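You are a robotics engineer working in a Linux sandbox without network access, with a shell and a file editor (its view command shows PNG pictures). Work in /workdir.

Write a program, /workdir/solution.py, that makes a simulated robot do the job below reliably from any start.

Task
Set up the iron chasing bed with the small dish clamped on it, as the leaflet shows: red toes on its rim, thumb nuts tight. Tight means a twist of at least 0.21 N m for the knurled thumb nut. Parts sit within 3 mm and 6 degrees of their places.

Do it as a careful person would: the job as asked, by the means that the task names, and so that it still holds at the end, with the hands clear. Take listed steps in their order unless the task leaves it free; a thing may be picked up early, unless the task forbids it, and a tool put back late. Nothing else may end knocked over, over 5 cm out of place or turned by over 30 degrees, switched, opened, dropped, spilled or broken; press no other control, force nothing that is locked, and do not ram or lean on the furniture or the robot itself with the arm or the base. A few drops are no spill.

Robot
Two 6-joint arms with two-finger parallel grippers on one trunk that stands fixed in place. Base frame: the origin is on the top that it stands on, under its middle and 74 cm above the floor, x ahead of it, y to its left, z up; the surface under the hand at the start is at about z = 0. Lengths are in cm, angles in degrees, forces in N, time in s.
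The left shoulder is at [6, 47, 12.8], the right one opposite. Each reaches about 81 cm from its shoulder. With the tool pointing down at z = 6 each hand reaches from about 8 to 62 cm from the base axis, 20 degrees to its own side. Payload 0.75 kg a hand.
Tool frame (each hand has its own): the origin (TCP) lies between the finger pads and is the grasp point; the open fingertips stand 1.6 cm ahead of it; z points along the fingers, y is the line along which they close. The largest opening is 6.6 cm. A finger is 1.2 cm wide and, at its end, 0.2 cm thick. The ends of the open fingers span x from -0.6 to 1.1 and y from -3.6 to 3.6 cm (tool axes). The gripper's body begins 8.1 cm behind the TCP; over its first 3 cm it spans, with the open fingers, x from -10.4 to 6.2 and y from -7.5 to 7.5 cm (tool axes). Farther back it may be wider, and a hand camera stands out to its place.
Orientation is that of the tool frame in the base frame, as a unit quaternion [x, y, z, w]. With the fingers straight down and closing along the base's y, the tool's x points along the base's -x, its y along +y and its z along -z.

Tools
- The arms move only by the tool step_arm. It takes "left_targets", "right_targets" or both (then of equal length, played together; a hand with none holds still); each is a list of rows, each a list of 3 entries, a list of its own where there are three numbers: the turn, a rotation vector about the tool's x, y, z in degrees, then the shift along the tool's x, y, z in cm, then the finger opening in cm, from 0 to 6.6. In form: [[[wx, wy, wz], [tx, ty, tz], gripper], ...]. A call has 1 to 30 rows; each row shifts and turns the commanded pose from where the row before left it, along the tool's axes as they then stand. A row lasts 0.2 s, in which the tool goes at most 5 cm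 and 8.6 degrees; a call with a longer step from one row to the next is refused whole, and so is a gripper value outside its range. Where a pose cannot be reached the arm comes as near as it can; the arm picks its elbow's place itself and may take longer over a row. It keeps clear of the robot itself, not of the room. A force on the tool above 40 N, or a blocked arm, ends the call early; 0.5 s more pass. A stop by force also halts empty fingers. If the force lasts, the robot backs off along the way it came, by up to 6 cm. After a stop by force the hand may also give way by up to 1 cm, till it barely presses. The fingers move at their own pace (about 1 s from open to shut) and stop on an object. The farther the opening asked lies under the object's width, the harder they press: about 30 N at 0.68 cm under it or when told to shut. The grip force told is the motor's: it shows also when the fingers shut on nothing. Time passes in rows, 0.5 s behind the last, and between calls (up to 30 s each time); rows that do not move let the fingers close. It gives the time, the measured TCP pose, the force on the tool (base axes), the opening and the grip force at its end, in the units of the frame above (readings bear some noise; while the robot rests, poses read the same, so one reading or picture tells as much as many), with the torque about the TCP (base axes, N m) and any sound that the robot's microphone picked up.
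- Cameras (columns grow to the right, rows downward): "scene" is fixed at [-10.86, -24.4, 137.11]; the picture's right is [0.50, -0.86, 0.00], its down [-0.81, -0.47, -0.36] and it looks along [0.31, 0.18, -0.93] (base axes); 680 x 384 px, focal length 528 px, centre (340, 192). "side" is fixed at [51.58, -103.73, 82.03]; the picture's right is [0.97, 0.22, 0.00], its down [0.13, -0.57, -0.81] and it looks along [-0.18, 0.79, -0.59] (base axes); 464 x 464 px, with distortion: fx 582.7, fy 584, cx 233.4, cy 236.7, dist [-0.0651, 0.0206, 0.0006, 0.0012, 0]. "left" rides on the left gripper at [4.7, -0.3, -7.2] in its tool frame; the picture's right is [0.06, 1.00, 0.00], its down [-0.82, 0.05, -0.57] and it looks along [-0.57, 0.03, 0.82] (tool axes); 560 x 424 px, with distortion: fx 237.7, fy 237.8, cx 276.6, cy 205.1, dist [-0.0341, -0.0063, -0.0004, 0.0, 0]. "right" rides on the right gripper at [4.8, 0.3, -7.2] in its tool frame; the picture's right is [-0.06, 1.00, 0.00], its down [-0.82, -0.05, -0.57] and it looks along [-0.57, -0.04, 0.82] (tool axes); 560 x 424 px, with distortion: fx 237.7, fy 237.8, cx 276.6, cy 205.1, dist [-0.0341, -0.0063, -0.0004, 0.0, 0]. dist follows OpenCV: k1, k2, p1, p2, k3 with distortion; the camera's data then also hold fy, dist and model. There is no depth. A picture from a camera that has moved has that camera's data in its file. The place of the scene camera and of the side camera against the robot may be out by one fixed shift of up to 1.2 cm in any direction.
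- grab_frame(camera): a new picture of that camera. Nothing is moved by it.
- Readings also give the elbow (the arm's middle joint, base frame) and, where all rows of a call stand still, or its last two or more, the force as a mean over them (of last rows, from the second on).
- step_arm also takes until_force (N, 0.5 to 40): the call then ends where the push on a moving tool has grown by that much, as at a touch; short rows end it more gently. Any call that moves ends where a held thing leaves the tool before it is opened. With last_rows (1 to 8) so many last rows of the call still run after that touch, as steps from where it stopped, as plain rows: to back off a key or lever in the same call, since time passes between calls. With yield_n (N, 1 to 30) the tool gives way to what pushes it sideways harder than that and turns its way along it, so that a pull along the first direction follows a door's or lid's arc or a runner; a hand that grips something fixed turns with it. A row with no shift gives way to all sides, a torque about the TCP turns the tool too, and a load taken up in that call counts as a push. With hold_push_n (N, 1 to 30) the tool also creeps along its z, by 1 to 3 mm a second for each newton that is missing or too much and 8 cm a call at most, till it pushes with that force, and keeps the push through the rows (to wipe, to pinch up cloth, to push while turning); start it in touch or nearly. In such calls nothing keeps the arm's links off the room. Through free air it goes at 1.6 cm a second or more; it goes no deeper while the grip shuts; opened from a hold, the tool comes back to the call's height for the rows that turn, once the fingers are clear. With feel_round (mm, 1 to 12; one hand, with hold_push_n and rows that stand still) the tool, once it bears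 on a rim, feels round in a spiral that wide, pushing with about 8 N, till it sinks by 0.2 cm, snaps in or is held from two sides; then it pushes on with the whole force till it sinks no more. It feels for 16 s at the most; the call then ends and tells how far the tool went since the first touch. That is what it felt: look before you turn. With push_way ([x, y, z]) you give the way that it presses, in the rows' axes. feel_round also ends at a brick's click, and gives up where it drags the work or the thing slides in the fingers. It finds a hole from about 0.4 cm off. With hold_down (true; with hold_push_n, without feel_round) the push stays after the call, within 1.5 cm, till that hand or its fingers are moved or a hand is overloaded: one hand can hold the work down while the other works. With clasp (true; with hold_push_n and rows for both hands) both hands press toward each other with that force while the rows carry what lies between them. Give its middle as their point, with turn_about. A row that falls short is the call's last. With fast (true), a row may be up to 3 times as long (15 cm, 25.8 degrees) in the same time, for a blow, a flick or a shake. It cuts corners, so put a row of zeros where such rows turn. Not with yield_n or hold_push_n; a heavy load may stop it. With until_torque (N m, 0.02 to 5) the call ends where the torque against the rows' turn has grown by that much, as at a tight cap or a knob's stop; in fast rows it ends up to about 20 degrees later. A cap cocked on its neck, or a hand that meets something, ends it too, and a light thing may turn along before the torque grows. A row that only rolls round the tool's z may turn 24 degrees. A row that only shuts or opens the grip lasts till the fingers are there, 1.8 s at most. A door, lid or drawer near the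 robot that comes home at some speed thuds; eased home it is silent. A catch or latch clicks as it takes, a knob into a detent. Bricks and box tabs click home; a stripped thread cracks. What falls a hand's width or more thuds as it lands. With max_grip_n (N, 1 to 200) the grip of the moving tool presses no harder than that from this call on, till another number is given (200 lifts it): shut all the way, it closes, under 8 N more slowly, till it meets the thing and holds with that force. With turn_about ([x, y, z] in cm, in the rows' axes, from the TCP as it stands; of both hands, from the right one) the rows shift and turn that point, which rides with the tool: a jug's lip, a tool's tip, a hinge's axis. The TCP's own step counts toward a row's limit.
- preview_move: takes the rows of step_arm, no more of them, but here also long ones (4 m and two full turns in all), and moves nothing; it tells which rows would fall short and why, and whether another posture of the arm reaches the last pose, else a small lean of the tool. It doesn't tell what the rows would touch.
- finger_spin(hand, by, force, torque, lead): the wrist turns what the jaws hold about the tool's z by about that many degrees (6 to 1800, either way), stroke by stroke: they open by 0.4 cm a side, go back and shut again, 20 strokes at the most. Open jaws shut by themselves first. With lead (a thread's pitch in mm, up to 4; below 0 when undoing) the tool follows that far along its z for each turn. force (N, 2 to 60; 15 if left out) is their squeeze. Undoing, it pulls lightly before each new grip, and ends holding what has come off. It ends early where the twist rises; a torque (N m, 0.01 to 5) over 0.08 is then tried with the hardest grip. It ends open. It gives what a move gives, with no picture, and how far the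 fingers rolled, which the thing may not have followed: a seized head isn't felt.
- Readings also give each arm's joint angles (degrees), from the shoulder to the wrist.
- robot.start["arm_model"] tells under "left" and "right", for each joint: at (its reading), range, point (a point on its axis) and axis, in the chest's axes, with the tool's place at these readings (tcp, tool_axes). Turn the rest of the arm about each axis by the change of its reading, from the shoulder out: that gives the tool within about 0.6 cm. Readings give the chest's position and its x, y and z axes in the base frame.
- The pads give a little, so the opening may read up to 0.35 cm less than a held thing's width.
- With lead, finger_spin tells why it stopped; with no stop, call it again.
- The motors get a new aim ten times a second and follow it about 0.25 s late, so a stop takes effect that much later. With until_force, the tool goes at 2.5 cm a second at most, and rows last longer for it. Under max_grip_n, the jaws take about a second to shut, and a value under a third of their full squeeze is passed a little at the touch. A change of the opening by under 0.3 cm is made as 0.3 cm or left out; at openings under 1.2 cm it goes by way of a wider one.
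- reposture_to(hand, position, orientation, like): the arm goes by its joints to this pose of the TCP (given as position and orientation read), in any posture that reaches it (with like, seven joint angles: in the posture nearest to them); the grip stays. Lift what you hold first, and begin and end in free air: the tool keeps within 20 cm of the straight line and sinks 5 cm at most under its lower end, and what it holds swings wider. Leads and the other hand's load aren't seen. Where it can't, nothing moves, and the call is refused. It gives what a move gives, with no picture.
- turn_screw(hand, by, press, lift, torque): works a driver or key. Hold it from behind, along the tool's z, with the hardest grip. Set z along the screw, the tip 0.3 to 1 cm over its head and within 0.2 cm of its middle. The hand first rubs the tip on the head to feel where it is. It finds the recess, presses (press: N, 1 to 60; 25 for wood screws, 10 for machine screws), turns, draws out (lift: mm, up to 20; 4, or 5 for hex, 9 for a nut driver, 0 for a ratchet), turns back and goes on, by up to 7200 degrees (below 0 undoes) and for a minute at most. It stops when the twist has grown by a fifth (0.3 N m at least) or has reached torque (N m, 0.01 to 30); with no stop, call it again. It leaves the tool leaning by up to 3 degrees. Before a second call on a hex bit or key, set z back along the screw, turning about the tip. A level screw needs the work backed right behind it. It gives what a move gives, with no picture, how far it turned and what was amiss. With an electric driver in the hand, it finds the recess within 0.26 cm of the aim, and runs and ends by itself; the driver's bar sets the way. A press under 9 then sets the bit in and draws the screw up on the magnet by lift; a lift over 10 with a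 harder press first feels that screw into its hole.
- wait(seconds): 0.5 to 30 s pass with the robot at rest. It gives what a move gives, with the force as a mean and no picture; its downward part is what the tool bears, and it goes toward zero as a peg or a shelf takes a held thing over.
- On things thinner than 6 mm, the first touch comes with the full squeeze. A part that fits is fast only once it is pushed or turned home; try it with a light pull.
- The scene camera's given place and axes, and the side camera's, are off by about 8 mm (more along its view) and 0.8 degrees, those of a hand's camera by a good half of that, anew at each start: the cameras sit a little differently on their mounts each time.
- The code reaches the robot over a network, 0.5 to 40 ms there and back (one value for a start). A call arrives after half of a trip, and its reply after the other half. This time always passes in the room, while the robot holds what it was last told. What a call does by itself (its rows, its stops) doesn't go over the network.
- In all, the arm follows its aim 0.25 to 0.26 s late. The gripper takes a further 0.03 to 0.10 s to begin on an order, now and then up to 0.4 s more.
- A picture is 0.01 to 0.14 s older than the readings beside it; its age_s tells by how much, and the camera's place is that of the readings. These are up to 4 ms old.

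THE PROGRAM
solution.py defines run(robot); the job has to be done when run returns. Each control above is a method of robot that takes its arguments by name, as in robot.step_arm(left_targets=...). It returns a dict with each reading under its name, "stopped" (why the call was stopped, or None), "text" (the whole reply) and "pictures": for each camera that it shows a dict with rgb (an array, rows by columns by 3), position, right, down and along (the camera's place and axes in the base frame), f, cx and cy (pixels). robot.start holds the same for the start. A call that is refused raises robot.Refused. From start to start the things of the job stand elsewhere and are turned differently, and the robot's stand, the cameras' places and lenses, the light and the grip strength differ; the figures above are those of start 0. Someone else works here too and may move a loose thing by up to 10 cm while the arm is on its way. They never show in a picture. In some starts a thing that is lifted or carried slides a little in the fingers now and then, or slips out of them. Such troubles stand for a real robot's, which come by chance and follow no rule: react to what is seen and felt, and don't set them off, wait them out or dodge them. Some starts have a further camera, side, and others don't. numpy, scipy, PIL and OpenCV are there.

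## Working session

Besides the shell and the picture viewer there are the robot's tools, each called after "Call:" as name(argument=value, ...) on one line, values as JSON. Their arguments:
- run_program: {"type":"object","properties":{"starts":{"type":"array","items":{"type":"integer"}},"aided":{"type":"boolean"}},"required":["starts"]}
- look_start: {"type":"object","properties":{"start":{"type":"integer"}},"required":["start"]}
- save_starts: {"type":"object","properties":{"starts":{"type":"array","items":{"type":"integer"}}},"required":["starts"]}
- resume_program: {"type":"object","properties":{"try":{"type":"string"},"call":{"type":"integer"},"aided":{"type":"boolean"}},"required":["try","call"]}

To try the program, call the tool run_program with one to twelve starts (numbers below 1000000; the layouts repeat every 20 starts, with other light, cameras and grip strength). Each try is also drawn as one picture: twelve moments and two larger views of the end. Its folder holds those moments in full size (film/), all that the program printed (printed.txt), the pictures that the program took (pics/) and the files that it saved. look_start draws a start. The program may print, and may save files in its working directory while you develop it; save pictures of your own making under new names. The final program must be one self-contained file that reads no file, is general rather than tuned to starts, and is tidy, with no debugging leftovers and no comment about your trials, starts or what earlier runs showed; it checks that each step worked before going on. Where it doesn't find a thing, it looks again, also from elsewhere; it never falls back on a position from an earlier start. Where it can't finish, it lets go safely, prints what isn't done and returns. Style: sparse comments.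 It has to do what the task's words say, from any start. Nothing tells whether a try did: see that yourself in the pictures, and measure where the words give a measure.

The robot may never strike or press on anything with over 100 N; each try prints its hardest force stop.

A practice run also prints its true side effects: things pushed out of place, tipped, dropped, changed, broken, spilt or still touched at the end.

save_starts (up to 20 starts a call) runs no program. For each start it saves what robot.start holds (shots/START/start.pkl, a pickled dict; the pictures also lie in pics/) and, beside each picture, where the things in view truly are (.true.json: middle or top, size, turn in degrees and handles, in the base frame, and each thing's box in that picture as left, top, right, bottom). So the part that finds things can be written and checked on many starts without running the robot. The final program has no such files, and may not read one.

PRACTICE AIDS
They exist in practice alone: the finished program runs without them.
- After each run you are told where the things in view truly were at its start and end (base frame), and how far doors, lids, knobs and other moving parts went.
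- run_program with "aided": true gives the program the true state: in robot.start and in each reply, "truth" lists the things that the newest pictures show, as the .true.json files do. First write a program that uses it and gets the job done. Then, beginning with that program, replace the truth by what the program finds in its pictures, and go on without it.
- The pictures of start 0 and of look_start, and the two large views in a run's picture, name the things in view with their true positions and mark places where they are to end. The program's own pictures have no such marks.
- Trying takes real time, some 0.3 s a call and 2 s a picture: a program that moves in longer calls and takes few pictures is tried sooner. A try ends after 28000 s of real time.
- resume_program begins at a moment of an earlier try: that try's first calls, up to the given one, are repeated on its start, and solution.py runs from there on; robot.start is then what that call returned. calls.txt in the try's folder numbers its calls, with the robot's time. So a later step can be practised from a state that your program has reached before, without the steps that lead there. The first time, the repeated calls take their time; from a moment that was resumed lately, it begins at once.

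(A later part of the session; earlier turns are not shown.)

```bash
cd /workdir; sed -n 520,1120p dev/core.py
```

```text
        path, ok = self.line(self.tool(), pose)
        if not ok[-1]:
            raise Trouble(f"the {self.side} arm cannot reach that far")
        self.follow(path, speed, free)

    def settle(self, pose, within=0.1, height=0.15, tries=8):
        """Corrects the tool's place, finely by the wrist alone, and gives the sideways error that is left."""
        for _ in range(tries):
            now = self.tool()
            error = spot(pose) - spot(now)
            if abs(error[2]) > height or length(error) > 0.35 or length(turn_of(inv(now) @ pose)) > 1.2:
                self.slide(pose)
            elif length(error[:2]) > within:
                slope = (spot(self.tool(self.q + np.eye(6)[3:5] * 0.01)) - spot(now)).T[:2] / 0.01
                change = np.linalg.solve(slope.T @ slope + 1e-3 * np.eye(2), slope.T @ error[:2])
                self.follow([self.q + np.r_[0, 0, 0, change, 0]])
            else:
                break
        return apart(spot(self.tool()), spot(pose))

    def set_grip(self, opening, **options):
        rows = 2 + int(abs(opening - self.opening) / 1.5)
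        self.grip = float(np.clip(opening, 0, WIDE))
        self.send([self.aim] * rows, **options)

    def roll(self, by, step=24, rest=0, **options):
        """Turns the tool about its axis and tells whether it was stopped."""
        n = int(abs(by) / step) + 1
        rows = [[[0, 0, by / n], [0, 0, 0], self.grip]] * n + [[[0, 0, 0], [0, 0, 0], self.grip]] * rest
        self.read(self.robot.step_arm(**{self.side + "_targets": rows}, **options))
        self.aim = self.aim @ about(Z, by)
        stopped = bool(self.reply["stopped"])
        if stopped:
            self.reset_aim()
        return stopped

    def back_off(self, way, distance):
        """Moves as much of the distance as the arm can reach."""
        for share in (1, 0.6, 0.35):
            pose = shift(way * distance * share) @ self.tool()
            if self.solve(pose)[1]:
                return self.slide(pose, 1.0, free=False)


# ---------------------------------------------------------------- calibration

def find_bed(view, near, within):
    """The middle of the large dark grey disc as it appears from this view, and its contrast."""
    steps = np.arange(-within - 15, within + 15.1, 0.5)
    points = (near * [1, 1, 0] + grid(steps, steps, [BED_TOP])).reshape(len(steps), len(steps), 3)
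    uv = view.pixel(points)
    seen, colour = np.float32(view.shows(uv)), np.log(sample(view.image, uv) + 10)
    tone = np.float32(np.clip(colour @ WARMER, -0.2, 0.6) + 0.3 * colour @ LIGHTER)
    r = length(grid(*[np.arange(-15, 15.1, 0.5)] * 2)).reshape(61, 61)
    means, shares = [], []
    for band in ((r > 8) & (r < 11.7), (r > 12.7) & (r < 14.7)):
        kernel = np.float32(band / band.sum())
        shares.append(cv2.filter2D(seen, -1, kernel))
        means.append(cv2.filter2D(seen * tone, -1, kernel) / (shares[-1] + 1e-3))
    score = ((means[1] - means[0]) * np.minimum(np.minimum(*shares) / 0.5, 1) ** 2)[30:-30, 30:-30]
    return points[30:-30, 30:-30].reshape(-1, 3)[score.argmax()], score.max()


def fit_mount(arm, views):
    """Finds how the camera sits on the hand from the fingers' outline, with the background averaged away."""
    def poses_of(x):
        return inv(arm.told_mount @ nudge(x))[:, None]

    blend = copy.copy(views[0])
    blend.image = np.exp(np.mean([np.log(view.image + 10) for view in views], 0)) - 10
    steps = np.linspace(-0.8, 0.8, 5)
    sigma = [0.6] * 3 + [0.4] * 3
    tries = [fit(Jaws(WIDE), [blend], poses_of, [*start, 0, 0, 0], sigma, (12, 8, 5, 3, 2, 2), mean=np.zeros(6))
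             for start in grid(steps, steps, 2 * steps)]
    x, share = max(tries, key=lambda t: t[1])
    arm.mount = arm.told_mount @ nudge(x)
    return share


def calibrate(arm, views, bed, bed_known):
    """Fits the arm's errors, and the bed's pose unless it is known, to pictures of the bed."""
    q, n = np.array([v.q for v in views]), len(arm.SPREAD)
    sigma = np.r_[arm.SPREAD, [1e-4] * 3 if bed_known else [5, 5, 20]]

    def bed_at(x):
        return shift(x[..., n:] * [1, 1, 0]) @ bed @ about(Z, x[..., -1])

    def poses_of(x):
        return inv(arm.tool(q, x[:, None, :n]) @ arm.mount) @ bed_at(x)[:, None]

    def miss(x):
        error = views[0].project(spot(poses_of(x[None])[0])) - middles
        return np.r_[error.ravel() / 5, x / sigma]

    def evidence(turn):
        matches = [v.match(Bed(), pose @ about(Z, turn), 2) for v, pose in zip(views, poses_of(x[None])[0])]
        return sum((clear * weight).sum() for *_, clear, weight in matches)

    middles = np.array([v.pixel(find_bed(v, spot(bed), 11)[0][None])[0] for v in views])
    x, zero = least_squares(miss, np.zeros(n + 3), loss="soft_l1", x_scale=sigma).x, np.zeros(n + 3)
    x = fit(Bed(False), views, poses_of, x, sigma, (16, 12, 8, 5, 3, 2), mean=zero)[0]
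    if not bed_known:
        x[-1] = zero[-1] = x[-1] + max(range(-60, 60), key=evidence)
    tries = []
    for t in (0, -1.2, 1.2, -2.4, 2.4, -4, 4) if bed_known else (0,):
        turned = x.copy()
        turned[0] += t
        turned[6:8] += (spot(bed) - arm.shoulder - about(Z, t)[:3, :3] @ (spot(bed) - arm.shoulder))[:2]
        tries.append(fit(Bed(), views, poses_of, turned, sigma, (4, 3, 2, 2), mean=zero))
    x, share = max(tries, key=lambda t: t[1])
    arm.errors = x[:n]
    for view in views:
        view.update()
    face = apply(bed_at(x), 6 * radial(np.arange(0, 360, 10)))
    arm.grey = np.median([np.log(sample(v.image, v.pixel(face)[None])[0] + 10) for v in views], (0, 1))
    return bed_at(x), share


def square_up(left, right, bed):
    """Turns the calibrated world about the left shoulder, so that the right one lies where it was told."""
    span = right.shoulder - left.shoulder
    turn = heading(span) - heading(span + right.errors[6:9])
    right.errors[6:9] = about(Z, turn)[:3, :3] @ (span + right.errors[6:9]) - span
    for arm in (left, right):
        arm.errors[0] += turn
        arm.errors[9:11] = about(Z, turn)[:2, :2] @ arm.errors[9:11]
    pivot = shift(left.shoulder + left.errors[6:9])
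    return pivot @ about(Z, turn) @ inv(pivot) @ bed


# ---------------------------------------------------------------- parts

def tilted(*tilts):
    """Orientations of a round part whose axis leans by these angles, in all directions."""
    return np.vstack([about(Z, np.linspace(0, 360, 1 + int(15 * np.sin(np.radians(t))), endpoint=False)) @ about(Y, t)
                      for t in np.array(tilts, float)])


class Kind:
    """A kind of part. Its origin is its middle and z points up once it is assembled.

    It meets what it goes over at entry, and is let go at drop, above its seat. Cues are the colours and
    radii by which its mark stands out, lies the ways it may rest, deck the height of what lies on it.
    """

    def __init__(self, name, shape, holds, cues, lies, entry, drop=0.0, deck=None, flips=False, mark=(0, 0, 0)):
        self.name, self.shape, self.cues, self.lies = name, shape, cues, lies
        self.entry, self.drop, self.deck, self.mark = entry, drop, deck, np.array(mark, float)
        self.round, self.flips = isinstance(shape, Lathe), flips
        # The share of its edges that a fit has to find, and the turns that leave it looking the same.
        self.sure = 0.28 if shape.radius > 4 else 0.37
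        self.spins = YAWS if self.round else YAWS[:1]
        self.turns = pairs(self.spins, about(X, [0.0, 180.0][:1 + flips]))
        on_edge = about(Y, 90) @ about(Z, [0, 180]) if self.round else about(X, [90, -90])
        self.on_edge = shift(-Z * apply(on_edge[0], shape.hull)[:, 2].min()) @ on_edge
        # A grasp is the tool's pose on the part; holds give the frame between the pads, width and depths.
        pitches = np.r_[0, 180, [s * p for p in (3, 6, 10, 15, *np.arange(22.5, 136, 7.5), 150, 165) for s in (1, -1)]]
        self.grasps, self.widths, self.costs = map(np.array, zip(*[
            (hold @ DOWN @ about(Y, pitch) @ shift([-ahead, 0, -depth]), width, cost + 0.5 * i)
            for hold, width, ahead, depths, cost in holds for i, depth in enumerate(depths) for pitch in pitches]))

    def loose(self, seat):
        """Where the part comes to rest when it is let go: a nut stays at the start of its thread."""
        return shift(self.drop * Z) @ seat if self is NUT else seat


def both_ways(hold, *rest):
    return [(hold @ about(Z, turn), *rest) for turn in (0, 180)]


STUD_HOLE = 0.55
STAKE = Kind("stake", Lathe([(2.2, -0.8), (2.2, 0.4), (2.05, 0.8)], [(2.05, 0.8), (2.2, -0.8)]),
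             holds=[(shift(-0.1 * Z), 4.4, 0.25, (0.8, 1.15, 1.45), 0)],
             cues=[(-WARMER / 0.1, 1.5, 3.0), (LIGHTER / 0.1, 1.5, 2.9)],
             lies=tilted(0, 14, 27, 45), entry=1.2, deck=0.8)
RING = Kind("ring", Lathe([(4.46, -0.8), (4.46, 0.8)], [(r, z) for r in (4.46, 2.27) for z in (-0.8, 0.8)], bore=2.27),
            holds=both_ways(shift([0, 3.37, 0.45]), 2.2, 0.3, (1.2,), 0),
            cues=[(REDDER / 0.02, 3.6, 5.4), (LIGHTER / 0.05, 3.7, 4.9)],
            lies=tilted(0, 9, 20), entry=1.6, drop=0.9, deck=0.8, flips=True)
PILLAR = Kind("pillar", Lathe([(1.0, -1.8), (1.0, 1.8)], [(r, z, step) for r, step in ((0.98, ANY), (0.32, LIGHTER))
                                                         for z in (-1.8, 1.8)], step=LIGHTER),
              holds=[(shift(0.8 * Z), 2.0, 0.25, (0.5, 0.9, 1.25), 0), (shift(0 * Z), 2.0, 0.25, (0.9, 1.25), 1),
                     (about(X, 90), 3.6, 0.25, (1.1,), 8)],
              cues=[(-LIGHTER / 0.15 - WARMER / 0.15, 0.5, 2.6)],
              lies=tilted(0, 20, 70, 90), entry=STUD_HEIGHT, flips=True)
DISH = Kind("dish", Lathe([(6.4, -1.0), (7.33, 0.65), (7.33, 1.0)], [(7.35, 1.0), (6.83, 1.0), (6.44, -1.0)], bore=6.6),
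            holds=both_ways(shift([0, 6.8, 0.3]) @ about(X, -12), 0.6, 0.3, (0.8, 1.1), 0),
            cues=[(-WARMER / 0.1, 4.5, 6.6)],
            lies=tilted(0, 6, 13), entry=2.0, deck=-0.85)
FINGER = Kind("clamp finger", Slab(
    [(-2.85, -0.99), (1.68, -0.99), (2.85, -0.5), (2.85, 0.5), (1.68, 0.99), (-2.85, 0.99)], -0.45, 0.45,
    [circle(0.37, np.array([x, 0, z]), LIGHTER) for x in (STUD_HOLE, STUD_HOLE - 2.5) for z in (-0.45, 0.45)]
    + [line((1.68, -1, z), (1.68, 1, z), X, WARMER) for z in (-0.45, 0.45)]),
    holds=both_ways(shift(-0.6 * X), 2.0, 0.3, (1.3, 1.5), 0) + both_ways(about(Z, 90), 5.7, 0.3, (1.3, 1.5), 4)
    + [hold for x in (-1.5, 0.8) for hold in both_ways(shift(x * X) @ about(X, 90), 0.9, 0.3, (1.3,), 0)],
    cues=[(REDDER / 0.15, 0.3, 1.6)], mark=(2.25, 0, 0),
    lies=pairs(about(Z, np.arange(0, 360, 12.0)),
               frame([[0, 0, 0], [0, 15, 0], [0, -15, 0], [30, 0, 0], [-30, 0, 0], [90, 0, 0]])),
    entry=STUD_HEIGHT - 3.6, deck=0.45, flips=True)
NUT = Kind("thumb nut", Lathe([(0.77, -0.85), (0.77, -0.39), (1.39, -0.16), (1.39, 0.75), (1.31, 0.85)],
                              [(1.31, 0.85), (1.39, -0.16), (0.77, -0.85), (0.77, -0.39), (0.33, 0.85, LIGHTER),
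                               (0.33, -0.85, LIGHTER)]),
           holds=[(shift(0.33 * Z), 2.78, 0.05, (1.05, 1.3, 1.5), 0)],
           cues=[(BRASSIER / 0.03, 0.85, 2.1), (LIGHTER / 0.15, 0.85, 2.0)],
           lies=tilted(0, 18, 45, 70, 90, 135, 160, 180), entry=STUD_HEIGHT - 4.5, drop=0.65)
KINDS = {DISH: 1, FINGER: 3, RING: 1, STAKE: 1, PILLAR: 3, NUT: 3}
BOARD = Slab([(-15, -38), (15, -38), (15, 38), (-15, 38)], 0, BOARD_TOP)


class Part:
    def __init__(self, kind, pose):
        self.kind, self.shape, self.placed, self.stages = kind, kind.shape, False, 0
        self.put(pose)

    def put(self, pose):
        """Takes over a measured pose: the right way up if both ways are alike, and level if nearly so."""
        if self.kind.flips and pose[2, 2] < 0:
            pose = pose @ about(X, 180.0)
        tilt = angle(pose[:3, 2], Z)
        level = abs(np.radians(tilt - 180 * (tilt > 90))) * max(self.shape.radius, 1.4) < 0.13
        if level or self.kind.round:
            tilt = 180.0 * (tilt > 90) if level else tilt
            pose = shift(spot(pose)) @ about(Z, heading(pose[:3, 2 * self.kind.round])) @ about(Y, tilt)
        self.pose = pose

    def covers(self, points, margin=0.0):
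        """Whether each point lies within the part as seen from above."""
        if self.kind.round:
            return apart(points, spot(self.pose)) < self.shape.radius + margin
        return self.shape.gap(apply(inv(self.pose), points * [1, 1, 0] + self.pose[2, 3] * Z)) < margin


def seats(bed):
    """The steps of the leaflet in order: each kind of part and its pose on the bed."""
    studs = bed @ about(Z, [0, 120, 240]) @ shift(STUD_RADIUS * X)
    return [(STAKE, bed @ shift(0.8 * Z)),
            (RING, bed @ shift(0.8 * Z)),
            *[(PILLAR, stud @ shift(1.8 * Z)) for stud in studs],
            (DISH, bed @ shift(2.6 * Z)),
            *[(FINGER, stud @ about(Z, 180) @ shift([-STUD_HOLE, 0, 4.05])) for stud in studs],
            *[(NUT, stud @ shift(5.35 * Z)) for stud in studs]]


# ---------------------------------------------------------------- free space

def hand_spheres():
    """The hand as spheres (x, y, z, radius), and the way each moves as the fingers open."""
    rows = []
    for z, back, front, thick, r in ((1.58, -0.15, 0.85, 0.2, 0.05), (1.0, -0.4, 0.95, 0.45, 0.1),
                                     (0.2, -0.6, 1.1, 0.75, 0.2), (-1.0, -0.9, 1.1, 1.1, 0.4),
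                                     (-2.5, -1.3, 1.2, 1.6, 0.7), (-4.5, -1.8, 1.2, 2.4, 1.1),
                                     (-6.5, -2.0, 1.5, 2.8, 1.5)):
        rows += [(x, s * y, z, r, s / 2)
                 for x in (back, (back + front) / 2, front) for y in (r, thick) for s in (1, -1)]
    rows += [(x, y, -9.5, 2.0, 0) for x in (-2.4, 0, 2.4) for y in (-6.2, -3, 0, 3, 6.2)]
    rows += [(5.2, y, -7.9, 1.7, 0) for y in (-0.8, 0.8)] + [(0, 0, z, 4.0, 0) for z in (-14, -19)]
    rows += [(x, y, z, 2.0, 0) for x, z in ((-6.5, -10.5), (-9.2, -10.0), (-9.8, -13)) for y in (-1.2, 1.2)]
    rows = np.array(rows)
    return rows[:, :3], rows[:, 3], np.outer(rows[:, 4], Y)


class Leaflet:
    """The room taken by the leaflet, which leans back from its foot along y."""
    radius, half_width = 99, 30

    def gap(self, p):
        x, y, z = np.moveaxis(p, -1, 0)
        return np.maximum(np.maximum(0.45 * z - 0.89 * x, abs(y) - self.half_width), z - 27)


class Room:
    """What stands on the table, and how far a hand keeps from it. The floor is raised while parts are missing."""
    points, radii, spread = hand_spheres()
    post = Lathe([(6, 0), (6, 12), (4.5, 14), (4.5, 90)], [(6, 0)])
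    foot = Lathe([(11, 0), (11, 9), (9.5, 10), (9.5, 17)], [(11, 0)])

    def __init__(self, arms):
        self.fixed = [(self.post, np.eye(4))] + [(self.foot, shift(a.shoulder * [1, 1, 0])) for a in arms]
        self.bed = self.board = self.leaflet = None
        self.parts, self.floor, self.sheet, self.failed_grips = [], TALLEST, Leaflet(), []
< truncated lines 281-342 >
...arm.shoulder - out * (arm.upper * np.sin(np.radians(11.2 - q[:, 1])) + 3.5)[:, None]
        walls = np.minimum(np.minimum(59.5 - abs(rear[:, 1]) - 5 * abs(out[:, 0]), rear[:, 0] + 14),
                           59 - (abs(points[..., 1]) + self.radii).max(1))
        off_barred = length((q[:, None] - arm.barred) * [0.3, 1, 1, 0.4, 0.6, 0.3]).min(1, initial=99) / 2.5 - 2.5
        return np.min([gap, off_forearm, walls, off_barred], 0)

    def cost(self, arm, tools, opening, without=None, comfort=0.3, backs=(0,)):
        """How awkward each tool pose is, also when drawn back; infinite where it cannot be taken."""
        q, ok = arm.solve(tools)
        tilt = angle(tools[:, :3, 2], -Z)
        ok &= tilt < 58
        strains = [tilt / 22, (26 - q[:, 2]) / 10, (35 - q[:, 4]) / 10, (q[:, 4] - 102) / 6,
                   abs(q[:, 3]) / 70, abs(q[:, 5]) / 150, (abs(q[:, 5]) - 155) / 5]
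        cost = np.where(ok, (np.maximum(strains, 0) ** 2).sum(0), np.inf)
        opening = np.broadcast_to(opening, cost.shape)
        for back in backs:
            for rows in np.array_split(np.flatnonzero(cost < np.inf), len(cost) // 2000 + 1):
                drawn = tools[rows] @ shift(-back * Z)
                q, ok = arm.solve(drawn) if len(rows) else (None, rows > 0)
                gap = self.clearance(arm, q, drawn, opening[rows], without) if len(rows) else rows
                cost[rows] += np.where(ok & (gap > -0.15), 4 * np.maximum(1 - gap / comfort, 0) ** 2, np.inf)
        return cost

    def way(self, arm, goal):
        """Joint readings that take the hand to the goal, over the top of what lies between."""
        start, options = arm.tool(), []
        part, carried = arm.load or (None, None)
        end = arm.solve(goal)[0]

        def over(pose, height, slants):
            offset = (spot(pose) - arm.shoulder) * [1, 1, 0]
            rise = max(height - pose[2, 3], 0)
            for outward in slants:
                top = shift(Z * rise + unit(offset) * np.sign(40 - length(offset)) * outward * rise) @ pose
                path, ok = arm.line(pose, top)
                if ok.all() and self.clearance(arm, path[-1:], top[None], arm.grip, part)[0] > 0:
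                    return path
            return arm.solve(pose)[0][None]

        near = length(spot(start) - spot(goal)) < 6
        lifts = [(over(start, height, slants), over(goal, height, slants)[::-1])
                 for slants in ((0, 0.3, 0.7), (0.7, 0.3, 0)) for height in (0, 9, 13.5, 17, 22)[not near:]]
        bulges = np.random.default_rng(0).normal(size=(40, 6)) * [12, 15, 20, 25, 15, 25]
        for bulge in bulges * np.minimum(np.arange(40) / 20, 1)[:, None]:
            for up, down in lifts:
                share = np.linspace(0, 1, int((abs(down[0] - up[-1]) + 2 * abs(bulge)).max() / 2.5) + 3)[1:, None]
                middle = np.clip(up[-1] + share * (down[0] - up[-1]) + np.sin(np.pi * share) * bulge, *arm.LIMITS)
                path = np.vstack([arm.q, up, middle, down, end])
                tools = arm.tool(path)
                gap = self.clearance(arm, path, tools, arm.grip, part, carried)
                from_ends = length(spot(tools)[:, None] - spot(tools[[0, -1]]))
                needed = np.minimum(1.6, (np.minimum(gap[[0, -1]], 0.5) - 0.15 + 0.15 * from_ends).min(1))
                options.append(((needed - gap).max(), len(options), path))
                if options[-1][0] <= 0.006 * len(options):
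                    return path
        short, _, path = min(options)
        if short > 1.3:
            raise Trouble(f"no free way for the {arm.side} arm")
        return path

    def viewpoints(self, arm, target, distances):
        """Tool poses whose camera has the target just above the fingertips, with their costs."""
        turns = grid(np.arange(-150, 151, 30), np.arange(-36, 37, 12), np.arange(-24, 25, 12))
        leans = about(Z, heading(target - arm.shoulder)) @ about(Y, turns[:, 1]) @ about(X, turns[:, 2])
        backs = shift(-spot(arm.mount) - np.outer(distances, unit(np.array([-0.34, 0, 0.94]))))
        tools = pairs(shift(target) @ leans @ about(Z, turns[:, 0]) @ DOWN, backs)
        cost = self.cost(arm, tools, WIDE, comfort=2.5)
        return tools[cost < 12], cost[cost < 12]


# ---------------------------------------------------------------- finding things

class Chart:
    """The table from above, blended from views, in log colours against the bed's grey."""
    CELL = 0.2

    def __init__(self, views, room, lift):
        self.points = grid(np.arange(-4, 72, self.CELL), np.arange(-58, 58, self.CELL), [0.0]).reshape(380, 580, 3)
        self.points[..., 2] = cv2.GaussianBlur(room.ground(self.points), (0, 0), 6) + lift
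        colour, weight = np.zeros(self.points.shape), np.full(self.points.shape[:2], 1e-6)
        for view in views:
            w = cv2.resize(view.cover(self.points[1::4, 1::4].reshape(-1, 3)).reshape(95, 145), (580, 380)) ** 3
            colour += w[..., None] * view.colour(self.points)
            weight += w
        self.colour, self.seen = np.float32(colour / weight[..., None]), weight > 0.003

    def at(self, image, points):
        cell = np.clip(np.round((points - self.points[0, 0])[..., :2] / self.CELL), 0, (379, 579)).astype(int)
        return image[cell[..., 0], cell[..., 1]]

    def border(self, edges, guess, spans):
        """The pose near the guess at which wood lies outside the edges and something paler inside."""
        wood = np.where(self.seen, self.colour @ REDDER, np.nan)
        for margin, share in ((0.9, 1.0), (0.4, 0.15)):
            steps = grid(*[np.linspace(-s * share, s * share, n) for s, n in zip(spans, (25, 31, 13))])
            poses = guess @ frame(np.outer(steps[:, 2], Z), steps * [1, 1, 0])
            outside, inside = (self.at(wood, apply(poses, edges[:, :3] + s * edges[:, 6:9])) for s in (margin, -margin))
            score = np.nan_to_num(np.clip(outside - inside, -0.1, 0.2)).mean(1)
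            guess = poses[score.argmax()]
        return guess, score.max()

    def blobs(self, cue, inner, outer):
        """How far the colour at the inner radius stands out, on nearly all sides, from that at the outer one."""
        n = int(max(inner, outer) / self.CELL) + 4
        cells = grid(*[np.arange(-n, n + 1) * self.CELL] * 2).reshape(2 * n + 1, 2 * n + 1, 2)
        steps = []
        for side in range(8):
            sector = np.round(heading(cells) / 45) % 8 == side
            first, second = ((abs(length(cells) - r) < 0.45) & sector for r in (inner, outer))
            step = cv2.filter2D(self.colour, -1, np.float32(first / first.sum() - second / second.sum()))
            steps.append(step @ cue if cue.any() else length(step) / 0.1)
        return np.sort(steps, 0)[1:4].mean(0) * cv2.erode(np.uint8(self.seen), np.ones((9, 9)))

    def peaks(self, kind, allowed):
        """The likeliest places of a kind of part, best first."""
        score = np.max([self.blobs(*cue) for cue in kind.cues], 0) * allowed
        while score.max() > 1:
            peak = self.points.reshape(-1, 3)[score.argmax()]
            yield peak
            score[apart(self.points, peak) < max(0.7 * kind.shape.radius, 1.6)] = 0


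def refit(shape, views, pose, reaches, sigma, others=None):
    def poses_of(x):
        return cameras @ (pose @ nudge(x))[:, None]

    cameras = inv(np.array([view.pose for view in views]))
    x, share = fit(shape, views, poses_of, np.zeros(6), np.repeat(sigma, 3), reaches, others)
    return pose @ nudge(x), share


def locate_bed(views, old, placed):
    """The pose of the bed, which may have been moved from its old one with what is on it, and the fit's share."""
    starts = [old] + [shift(find_bed(view, spot(old), 13)[0] - spot(old)) @ old for view in views]
    discs = [refit(Bed(False), views, start, (14, 9, 5, 3, 2), (1, 0.2)) for start in starts]
    options = []
    for start in max(discs, key=lambda f: f[1])[0] @ about(Z, np.arange(-57, 60, 3.0)):
        parts = [(part.shape, start @ inv(old) @ part.pose) for part in placed]
        bed, share = refit(Bed(), views, start, (4, 3, 2, 2), (1, 2), parts)
        carried = [refit(shape, views, bed @ inv(start) @ pose, (2,), (0.02, 0.2))[1] for shape, pose in parts]
        options.append((share + 0.1 * sum(carried) - 0.015 * length(turn_of(inv(old) @ bed)) ** 0.5, bed, share))
    return max(options, key=lambda option: option[0])[1:]


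def best_views(views, point, count):
    """Up to count views that show the point well, from different sides."""
    around = point + np.vstack([2 * radial(np.arange(0, 360, 60)), 2 * Z])
    worth = np.array([view.cover(around).min() * 30 / length(spot(view.pose) - point) for view in views])
    rays, chosen = np.array([spot(view.pose) - point for view in views]), []
    while len(chosen) < count and worth.max(initial=0) > 0.1:
        chosen.append(views[worth.argmax()])
        worth = worth * np.minimum(angle(rays, rays[worth.argmax()]) / 25, 1)
    return chosen


def lie_of(kind, views, room, point, others=None):
    """Tries every way in which the part could lie with its mark near the point; gives the best pose and its share."""
    offsets = grid(*[np.linspace(-1.5, 1.5, 11)] * 2, [0.0])
    tries = []
    for lie in kind.lies:
        middles = (point - lie[:3, :3] @ kind.mark) * [1, 1, 0] + offsets
        hull = middles[:, None] + apply(lie, kind.shape.hull)
        middles[:, 2] = (room.ground(hull) - hull[..., 2]).max(1)
        found, total = sum(view.sweep(kind.shape, lie, middles) for view in views)
        tries.append(((found / (total + 3)).max(), shift(middles[(found / (total + 3)).argmax()]) @ lie))
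    starts = [pose for _, pose in sorted(tries, key=lambda t: -t[0])[:8]]
    for seat in room.seats_near(kind, point, 3.5):
        starts += [shift(height * Z) @ seat for height in np.arange(0, kind.entry + 0.3, 0.4)]
    scale = np.mean([30 / length(spot(view.pose) - point) for view in views])
    fits = [refit(kind.shape, views, pose, (3 * scale, 2 * scale, 2, 2), (0.4, 10), others) for pose in starts]
    return max(fits, key=lambda f: f[1])


def in_hand(view, part, held):
    """The held part's pose in the tool frame, which may have slid or swung between the pads, and its share."""
    def poses_of(x):
        return (inv(view.arm.mount) @ nudge(x) @ held)[..., None, :, :]

    def shown(x):
        return view.match(part.shape, poses_of(x)[0], 2)[4].sum() + 3

    # The dish rocks between the pads, and a fit gains by tipping it out of the picture unless that is weighed.
    rocks, weight = ([0, -3, 3, -6, 6], 0.4) if part.kind is DISH else ([0], 0)
    sigma, fits = np.array([0.3, 0.06, 0.3, 2 + max(rocks), 10, 2]), []
    for aside, out, swings in (([0, -0.4, 0.4], [0, -0.4, 0.4], [0, -14, 14]),
                               ([0, -0.9, 0.9], [0, -0.9, 0.9], [0, -22, 22, -40, 40]),
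                               ([0, -0.5, 0.5], [1.3, 1.7, 2.1], [0, -14, 14])):
        for start in grid(aside, [0], out, rocks, swings, [0]):
            x, share = fit(part.shape, [view], poses_of, start, sigma / 2, (6, 4, 2, 2), mean=start * 0.8)
            fits.append((share * (shown(x) / shown(0 * x)) ** weight - 0.015 * length(x / sigma), share, x))
        _, share, x = max(fits, key=lambda f: f[0])
        if share > 0.4:
            break
    return nudge(x) @ held, share


# ---------------------------------------------------------------- planning

class Move:
    """One pick and place. pick and grasp are the tool's pose on the part as it lies and as it is to lie."""

    def __init__(self, cost, arm, part, pick, opening, index, goal, final):
        self.cost, self.arm, self.part, self.pick, self.opening = cost, arm, part, pick, float(opening)
        self.grasp, self.width, self.goal, self.final = part.kind.grasps[index], part.kind.widths[index], goal, final
        self.origin, self.held = part.pose, self.width


def free_places(room, arms, part):
    """A few level spots, clear of everything and handy for the arms, with their costs."""
    r = max(part.shape.radius, 1.8)
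    spots = grid(np.arange(9, 46, 1.5), np.arange(-30, 38, 1.5), [0.0])
    spots[:, 2] = room.ground(spots)
    level = np.ptp(room.ground(spots[:, None] + (r + 1.5) * radial(np.arange(0, 360, 30))), axis=1) == 0
    things = room.fixed + [(Bed.disc, room.bed)] + [(p.shape, p.pose) for p in room.parts if p is not part]
    gap = np.min([apart(spots, spot(pose)) - shape.radius for shape, pose in things]
                 + [room.sheet.gap(apply(inv(room.leaflet), spots))], 0) - r
    cost = (np.maximum(6 - gap, 0) / 2) ** 2 + apart(spots, spot(part.pose)) / 30
    for arm in arms:
        cost += (np.maximum(abs(apart(spots, arm.shoulder) - 42) - 11, 0) / 3.5) ** 2
    cost[(gap < 1.2) | ~level] = np.inf
    places = []
    while len(places) < 4 and cost.min() < np.inf:
        places.append((spots[cost.argmin()], cost.min()))
        cost[apart(spots, places[-1][0]) < 5] = np.inf
    return places


def plan(room, arms, arm, part, seat):
    """The cheapest move by which this arm takes the part to its seat, or else a stage nearer to it."""
    kind = part.kind
    picks = pairs(part.pose @ kind.turns, kind.grasps)
    openings = [np.minimum(np.tile(kind.widths, len(kind.turns)) + margin, WIDE) for margin in (1.6, 0.7)]
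    slant = np.tile(kind.grasps[:, 2, 1], len(kind.turns))
    askew = ((picks[:, 2, 1] - slant * (abs(slant) < 0.5)) / 0.3) ** 2
    spare = abs(arm.solve(picks)[0][:, None] - arm.LIMITS).min((1, 2))
    strained = (np.maximum(6 - spare, 0) / 2.5) ** 2
    tried = sum(10 * np.exp(-length(spot(picks) - spot(tool)) ** 2 - (length(turn_of(inv(tool) @ picks)) / 30) ** 2)
                for tool in room.failed_grips)
    wide, narrow = (room.cost(arm, picks, opening, part, backs=(0, 3.5)) for opening in openings)
    cost = (np.array([np.maximum(wide, narrow), narrow + 2]) + askew + strained + tried).reshape(-1, len(kind.grasps))
    best, pick_cost = cost.argmin(0), cost.min(0) + kind.costs
    pitch = angle(kind.grasps[:, :3, 2], -Z)

    def costs_at(hand, goals, rows, rise=0.0):
        tools = pairs(goals, kind.grasps[rows])
        opening = np.tile(np.minimum(kind.widths[rows] + 0.8, WIDE), len(goals))
        total = room.cost(hand, tools, opening, part, backs=(0, 3))
        q, ok = hand.solve(shift(rise * Z) @ tools)
        total += np.where(ok, (np.maximum(30 - q[:, 2], 0) / 5) ** 2, np.inf)
        return total.reshape(len(goals), -1)

    def onward(hands, goals, usable):
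        return np.min([costs_at(hand, goals, np.flatnonzero(usable)).min(1) for hand in hands], 0)

    def towards(goals, usable, extra, rise=0.0):
        rows = np.flatnonzero(usable & (pick_cost < np.inf))
        if len(rows):
            mere_shift = not rise and abs(abs(goals[0, 2, 2]) - abs(part.pose[2, 2])) < 0.3
            total = costs_at(arm, goals, rows, rise) + pick_cost[rows] + np.reshape(extra, (-1, 1))
            total += 10 * part.stages * mere_shift
```

```bash
cd /workdir; sed -n 1120,1440p dev/core.py
```

```text
            total += 10 * part.stages * mere_shift
            i, j = np.unravel_index(total.argmin(), total.shape)
            k = best[rows[j]] * len(kind.grasps) + rows[j]
            moves.append(Move(total[i, j], arm, part, inv(part.pose) @ picks[k % len(picks)], np.ravel(openings)[k],
                              rows[j], goals[i], rise > 0))

    moves, goals, rise = [], shift(kind.drop * Z) @ seat @ kind.spins, kind.entry - kind.drop + 1.2
    steep = pitch < (11 if kind is NUT else 31)
    towards(goals, steep, 0, rise)
    if not moves or moves[0].cost > 6:
        last = min(arms, key=lambda hand: costs_at(hand, goals, np.flatnonzero(steep), rise).min())
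        for place, extra in free_places(room, {arm, last}, part):
            upright = shift(place - Z * kind.shape.bottom) @ YAWS
            next_pick = onward([last], upright, pitch < 16)
            towards(upright, pitch < 53, 8 + extra + (next_pick.min() if kind.round else next_pick))
            if part.pose[2, 2] < 0.6:
                on_edge = pairs(shift(place) @ YAWS, kind.on_edge)
                next_pick = onward(arms, on_edge, abs(pitch - 45) < 8).reshape(-1, 2).min(1).repeat(2)
                towards(on_edge, abs(pitch - 90) < 46, 22 + 2 * extra + next_pick)
            if part.pose[2, 2] < -0.5:
                inverted = shift(place + Z * kind.shape.top) @ YAWS @ about(Y, 180.0)
                towards(inverted, pitch > 120, 35 + 3 * extra + onward(arms, inverted, abs(pitch - 131) < 8).min())
    return min((move for move in moves if move.cost < np.inf), key=lambda move: move.cost, default=None)


# ---------------------------------------------------------------- looking round

class Scout:
    """Moves the arms about, calibrates them and keeps track of what lies where."""

    def __init__(self, robot):
        self.left, self.right = self.arms = [Arm(robot, "left"), Arm(robot, "right")]
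        self.room, self.busy = Room(self.arms), self.left

    def go(self, arm, goal, beyond=None):
        """Takes a free way to the goal, provided that the arm can then go straight on to the pose beyond."""
        if arm.adrift:
            arm.reset_aim()
        onward = np.zeros((0, 6)) if beyond is None else arm.line(goal, beyond)[0]
        for attempts_left in (4, 3, 2, 1, 0):
            path = self.room.way(arm, goal)
            try:
                arm.vet(np.vstack([path, onward]))
                return arm.follow(path, 2.5 if arm.load else 3.5)
            except Cramped:
                if not attempts_left:
                    raise
                if abs(arm.barred[-1] - arm.q).max() < 10:
                    self.stand_off(arm)

    def stand_off(self, arm):
        """Takes the hand a little way out of a corner, to where it has most room."""
        room, (part, _) = self.room, arm.load or (None, None)
        tools = shift(2.5 * radial(np.arange(0, 360, 30)) + 1.5 * Z) @ arm.tool()
        gaps = room.gap(apply(tools, room.points + arm.grip * room.spread), room.radii, part)
        for i in np.argsort(-gaps):
            path, ok = arm.line(arm.tool(), tools[i])
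            if ok.all() and gaps[i] > 0:
                with suppress(Cramped):
                    arm.vet(path)
                    return arm.follow(path, 1.0)

    def travel(self, arm, goal, beyond=None):
        self.park(self.left if arm is self.right else self.right)
        self.busy = arm
        self.go(arm, goal, beyond)

    def park(self, arm):
        rest = shift(arm.shoulder * [1, 0.88, 0] + [31, 0, 24]) @ DOWN
        if length(spot(arm.tool()) - spot(rest)) > 8:
            self.go(arm, rest)

    def arm_near(self, point):
        return self.left if point[1] > -3 else self.right

    def look_from(self, arm, tools):
        """A list with the picture from the first of these tool poses that the arm gets to."""
        arm.grip = WIDE
        for tool in tools[:3]:
            try:
                self.travel(arm, tool)
                return [arm.look()]
            except Trouble as trouble:
                print(trouble)
        return []

    def close_views(self, arm, target, distance, count=2):
        """Pictures of the target from different sides."""
        tools, cost = self.room.viewpoints(arm, target, [distance, distance + 3])
        rays, views = spot(tools @ arm.mount) - target, []
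        cost = 0.5 * cost + (angle(rays, Z) / 30) ** 2 + length(rays) / 6
        for _ in range(count * (len(tools) > 0)):
            views += self.look_from(arm, tools[np.argsort(cost + abs(arm.solve(tools)[0] - arm.q).max(1) / 60)])
            cost += (np.maximum(42 - angle(rays, spot(arm.tool() @ arm.mount) - target), 0) / 10) ** 2
        return views

    def calibration_views(self, arm, count):
        """Pictures of the bed from the postures that tell most about the arm's errors."""
        tools, cost = self.room.viewpoints(arm, spot(self.room.bed), (19, 24, 31))
        keep = (spot(tools)[:, 2] > 14) & (angle(spot(tools @ arm.mount) - spot(self.room.bed), Z) < 42)
        tools, cost = tools[keep], cost[keep]
        q = arm.solve(tools)[0]
        moved = inv(tools)[:, None] @ arm.tool(q[:, None], arm.errors + np.diag(arm.SPREAD) * 0.01)
        slopes = np.concatenate([spot(moved) / 0.05, turn_of(moved) / 0.12], -1) / 0.01
        gains, known, chosen = slopes @ np.swapaxes(slopes, 1, 2), np.eye(len(arm.SPREAD)), []
        for _ in range(min(count, len(tools))):
            chosen.append(np.argmax(np.linalg.slogdet(known + gains)[1] - 0.12 * cost))
            known = known + gains[chosen[-1]]
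            cost[chosen[-1]] += 99
        views = []
        while chosen:
            nearest = min(chosen, key=lambda i: abs(q[i] - arm.q).max())
            chosen.remove(nearest)
            views += self.look_from(arm, tools[[nearest]])
        if len(views) < 4:
            raise Trouble(f"the {arm.side} camera cannot get round the bed")
        return views

    def get_bearings(self):
        """Finds the bed and calibrates both arms on it; gives the pictures taken."""
        room, taken = self.room, []
        for target in np.array([[32, 6, 2], [28, -8, 2], [30, 22, 2], [44, 6, 2], [20, 6, 2]], float):
            found = [find_bed(view, target, 22) for view in self.close_views(self.left, target, 33, 1)]
            if found and found[0][1] > 0.22:
                break
        else:
            raise Trouble("the bed was not found")
        room.bed = shift(found[0][0])
        room.leaflet = shift(spot(room.bed) * [1, 1, 0] + 13 * X)
        for arm, count in ((self.left, 10), (self.right, 9)):
            for attempt in range(3):
                views = self.calibration_views(arm, count + 2 * attempt)
                jaws = fit_mount(arm, views)
                for view in views:
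                    view.update()
                bed, share = calibrate(arm, views, room.bed, arm is self.right)
                if jaws > 0.6 and share > 0.4:
                    break
                if share < 0.3:
                    arm.errors = 0 * arm.errors
            if share < 0.3:
                raise Trouble(f"the {arm.side} arm could not be calibrated")
            room.bed, room.leaflet = bed, shift(spot(bed) * [1, 1, 0] + 15 * X)
            taken += views
        room.bed = square_up(self.left, self.right, room.bed)
        for view in taken:
            view.update()
        return taken

    def survey(self, views, middle, radius):
        """Adds pictures until every spot within the radius at which a part could lie has been seen well twice."""
        points = grid(np.arange(5, 60, 2.0), np.arange(-48, 53, 2.0), [1.5])
        reach = np.min([apart(points, arm.shoulder) for arm in self.arms], 0)
        points = points[(reach < 64) & (apart(points, middle) < radius) & self.room.vacant(points)]
        points[:, 2] += self.room.ground(points)
        need = np.maximum(np.full(len(points), 1.7) - sum(view.cover(points) for view in views), 0)
        near = np.exp(-(length(points[:, None] - points) / 6) ** 2)
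        for arm in sorted(self.arms, key=lambda a: a is not self.busy):
            mine = np.array([self.arm_near(p) is arm for p in points], bool)
            while (urgency := near @ need * mine * (need > 0.5)).max(initial=0) > 3:
                target = urgency.argmax()
                tools, cost = self.room.viewpoints(arm, points[target], (22, 28))
                tools, cost = tools[cost.argsort()[:300]], np.sort(cost)[:300]
                cameras = tools @ arm.mount
                for view in views:
                    cost += np.maximum(12 - length(spot(cameras) - spot(view.pose)), 0)
                gain = np.minimum(arm.view.cover(points, cameras), need).sum(1) / (1 + cost / 15)
                for view in self.look_from(arm, tools[np.argsort(-gain)]):
                    views.append(view)
                    need -= view.cover(points)
                need = np.maximum(need - 0.6 * (near[target] > 0.7), 0)

    def find_surroundings(self, views):
        room = self.room
        chart, middle = Chart(views, room, 0.7), spot(room.bed) * [1, 1, 0]
        board, contrast = chart.border(BOARD.rims[BOARD.rims[:, 2] > 0], shift(middle), (8, 14, 7))
        if contrast > 0.04:
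            room.board = board
        leaflet, contrast = chart.border(line(-21 * Y, 21 * Y, -X), shift(middle + 22 * X), (9, 17, 9))
        if contrast > 0.1:
            room.leaflet, room.sheet.half_width = leaflet, 21.6

    def check_bed(self):
        """Looks whether the bed has been moved, and if so takes over its new place."""
        room = self.room
        placed = [part for part in room.parts if part.placed]
        views = self.close_views(self.arm_near(spot(room.bed)), spot(room.bed), 25)
        bed, share = locate_bed(views, room.bed, placed) if views else (None, 0)
        if share > 0.3:
            step = inv(room.bed) @ bed
            step = frame(turn_of(step) * Z, spot(step) * [1, 1, 0])
            if length(spot(step)) > 0.2 or length(turn_of(step)) > 1.2:
                for part in placed:
                    part.pose = room.bed @ step @ inv(room.bed) @ part.pose
                room.bed = room.bed @ step

    def missing(self, kind):
        return KINDS[kind] - sum(part.kind is kind for part in self.room.parts)

    def examine(self, arm, kind, point):
        """Looks closely for a part whose mark is near the point; gives its pose or None."""
        views = self.close_views(arm, point, 15 + 1.5 * kind.shape.radius * (kind.shape.radius > 4))
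        if len(views) > 1:
            others = [(p.shape, p.pose) for p in self.room.parts if p.placed and p.kind is not kind]
            pose, share = lie_of(kind, views, self.room, point, others)
            if share > kind.sure:
                return pose

    def take_stock(self, middle=Z, radius=200, views=()):
        """Finds the loose parts afresh, all over the table or around a point."""
        room, views = self.room, list(views)
        room.parts = [p for p in room.parts if p.placed or apart(spot(p.pose), middle) > radius - 6]
        room.floor = TALLEST
        self.survey(views, middle, radius)
        if room.board is None:
            self.find_surroundings(views)
        chart = Chart(views, room, 1.3)
        for kind in filter(self.missing, KINDS):
            allowed = room.vacant(chart.points) & (apart(chart.points, middle) < radius + 5)
            found, peaks = [], list(islice(chart.peaks(kind, allowed), self.missing(kind) + 4))
            for peak in peaks + [spot(seat) for seat in room.seats_near(kind, middle, 3)]:
                seen = best_views(views, peak, 4)
                if seen:
                    pose, share = lie_of(kind, seen, room, peak)
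                    found.append((share * (1 if len(seen) > 1 else 0.6), pose))
            for share, pose in sorted(found, key=lambda f: -f[0]):
                if self.missing(kind) and share > kind.sure - 0.12 and room.admits(kind.shape, pose):
                    if share < kind.sure + 0.1:
                        pose = self.examine(self.arm_near(spot(pose)), kind, apply(pose, kind.mark[None])[0])
                    if pose is not None and room.admits(kind.shape, pose):
                        room.parts.append(Part(kind, pose))
        room.floor = 0

    def search(self, middle):
        """Looks for whatever is missing, first around the point and then everywhere."""
        for radius in (17, 200):
            if any(self.missing(kind) for kind in KINDS):
                self.take_stock(middle, radius)


# ---------------------------------------------------------------- the job

class Job(Scout):
    # Where a part that does not go on is tried next: sideways, and turned about its stud.
    PROBES = [(np.zeros(3), 0)] * 2 + [(r * radial(a), t) for r, a, t in zip(
        [0.15] * 5 + [0.3] * 7, np.arange(12) * 144, [3, -3, 0, 6, -6, 0] * 2)]

    def __init__(self, robot):
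        super().__init__(robot)
        self.move, self.lost_at, self.steps = None, Z, seats(np.eye(4))

    def lose(self, part, why):
        if part in self.room.parts:
            self.room.parts.remove(part)
        self.lost_at = spot(part.pose)
        return Trouble(f"the {part.kind.name} {why}")

    def choose(self, kind, seat):
        """Looks closely at a loose part of this kind; gives it and its next move, if it needs one."""
        room = self.room
        loose = [p for p in room.parts if p.kind is kind and not p.placed]
        if not loose:
            self.lost_at = spot(seat)
            raise Trouble(f"no {kind.name} was found")
        for part in sorted(loose, key=lambda p: apart(spot(p.pose), spot(seat))):
            moves = [plan(room, self.arms, arm, part, seat) for arm in self.arms]
            arms = [move.arm for move in sorted(filter(None, moves), key=lambda move: move.cost)]
            for arm in arms or [self.arm_near(spot(part.pose))]:
                pose = self.examine(arm, kind, apply(part.pose, kind.mark[None])[0])
                if pose is None or not room.admits(kind.shape, pose, part):
                    raise self.lose(part, "is no longer where it was")
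                part.put(pose)
                over_seat = apart(spot(pose), spot(seat)) < 0.3 and kind is not DISH
                if over_seat and self.is_seated(arm, part, kind.loose(seat)):
                    return part, None
                move = plan(room, self.arms, arm, part, seat)
                if move:
                    return part, move
        raise self.lose(part, "cannot be gripped where it lies")

    def pick(self, move):
        arm, part = move.arm, move.part
        arm.set_grip(move.opening)
        self.travel(arm, part.pose @ move.pick @ shift(-3.5 * Z), part.pose @ move.pick)
        pose, share = refit(part.shape, [arm.look()], part.pose, (7, 4, 2, 2), (0.2, 1), self.neighbours(part))
        if share < 0.7 * part.kind.sure:
            raise self.lose(part, "has moved")
        part.pose = move.origin = pose
        grasp = pose @ move.pick
        arm.slide(grasp @ shift(-0.8 * Z), 1.2)
        arm.settle(grasp @ shift(-0.8 * Z), 0.12, 0.3, 3)
        arm.slide(grasp, 0.6, free=False)
        arm.settle(grasp, 0.12, 0.15, 2)
        miss = spot(inv(arm.tool()) @ grasp)
        arm.set_grip(0)
        if not -0.45 < arm.opening - move.width < 0.4:
            self.room.failed_grips.append(grasp)
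            self.let_go(arm, move.opening)
            raise self.lose(part, "was not gripped")
        arm.load, move.held, self.move = (part, shift(miss * [1, 0, 1]) @ inv(move.grasp)), arm.opening, move
        self.lift()

    def lift(self):
        """Raises the held part straight up, clear of any pins that it is near."""
        arm, part = self.move.arm, self.move.part
        bottom = apply(arm.tool() @ arm.load[1], part.shape.hull)[:, 2].min()
        among_pins = self.room.seats_near(PILLAR, spot(part.pose), 3 + part.shape.radius)
        arm.back_off(Z, max(BED_TOP + STUD_HEIGHT + 0.8 - bottom, 0.5) if among_pins else 2.5)

    def neighbours(self, part):
        near = [p for p in self.room.parts if p is not part and apart(spot(p.pose), spot(part.pose)) < 14]
        return [(p.shape, p.pose) for p in near]

    def let_go(self, arm, opening):
        arm.set_grip(min(opening, WIDE))
        arm.load = self.move = None
        arm.back_off(-arm.tool()[:3, 2], 4)

    def holds(self, move):
        return move.arm.opening > min(move.held - 0.25, 0.8 * move.held)
```

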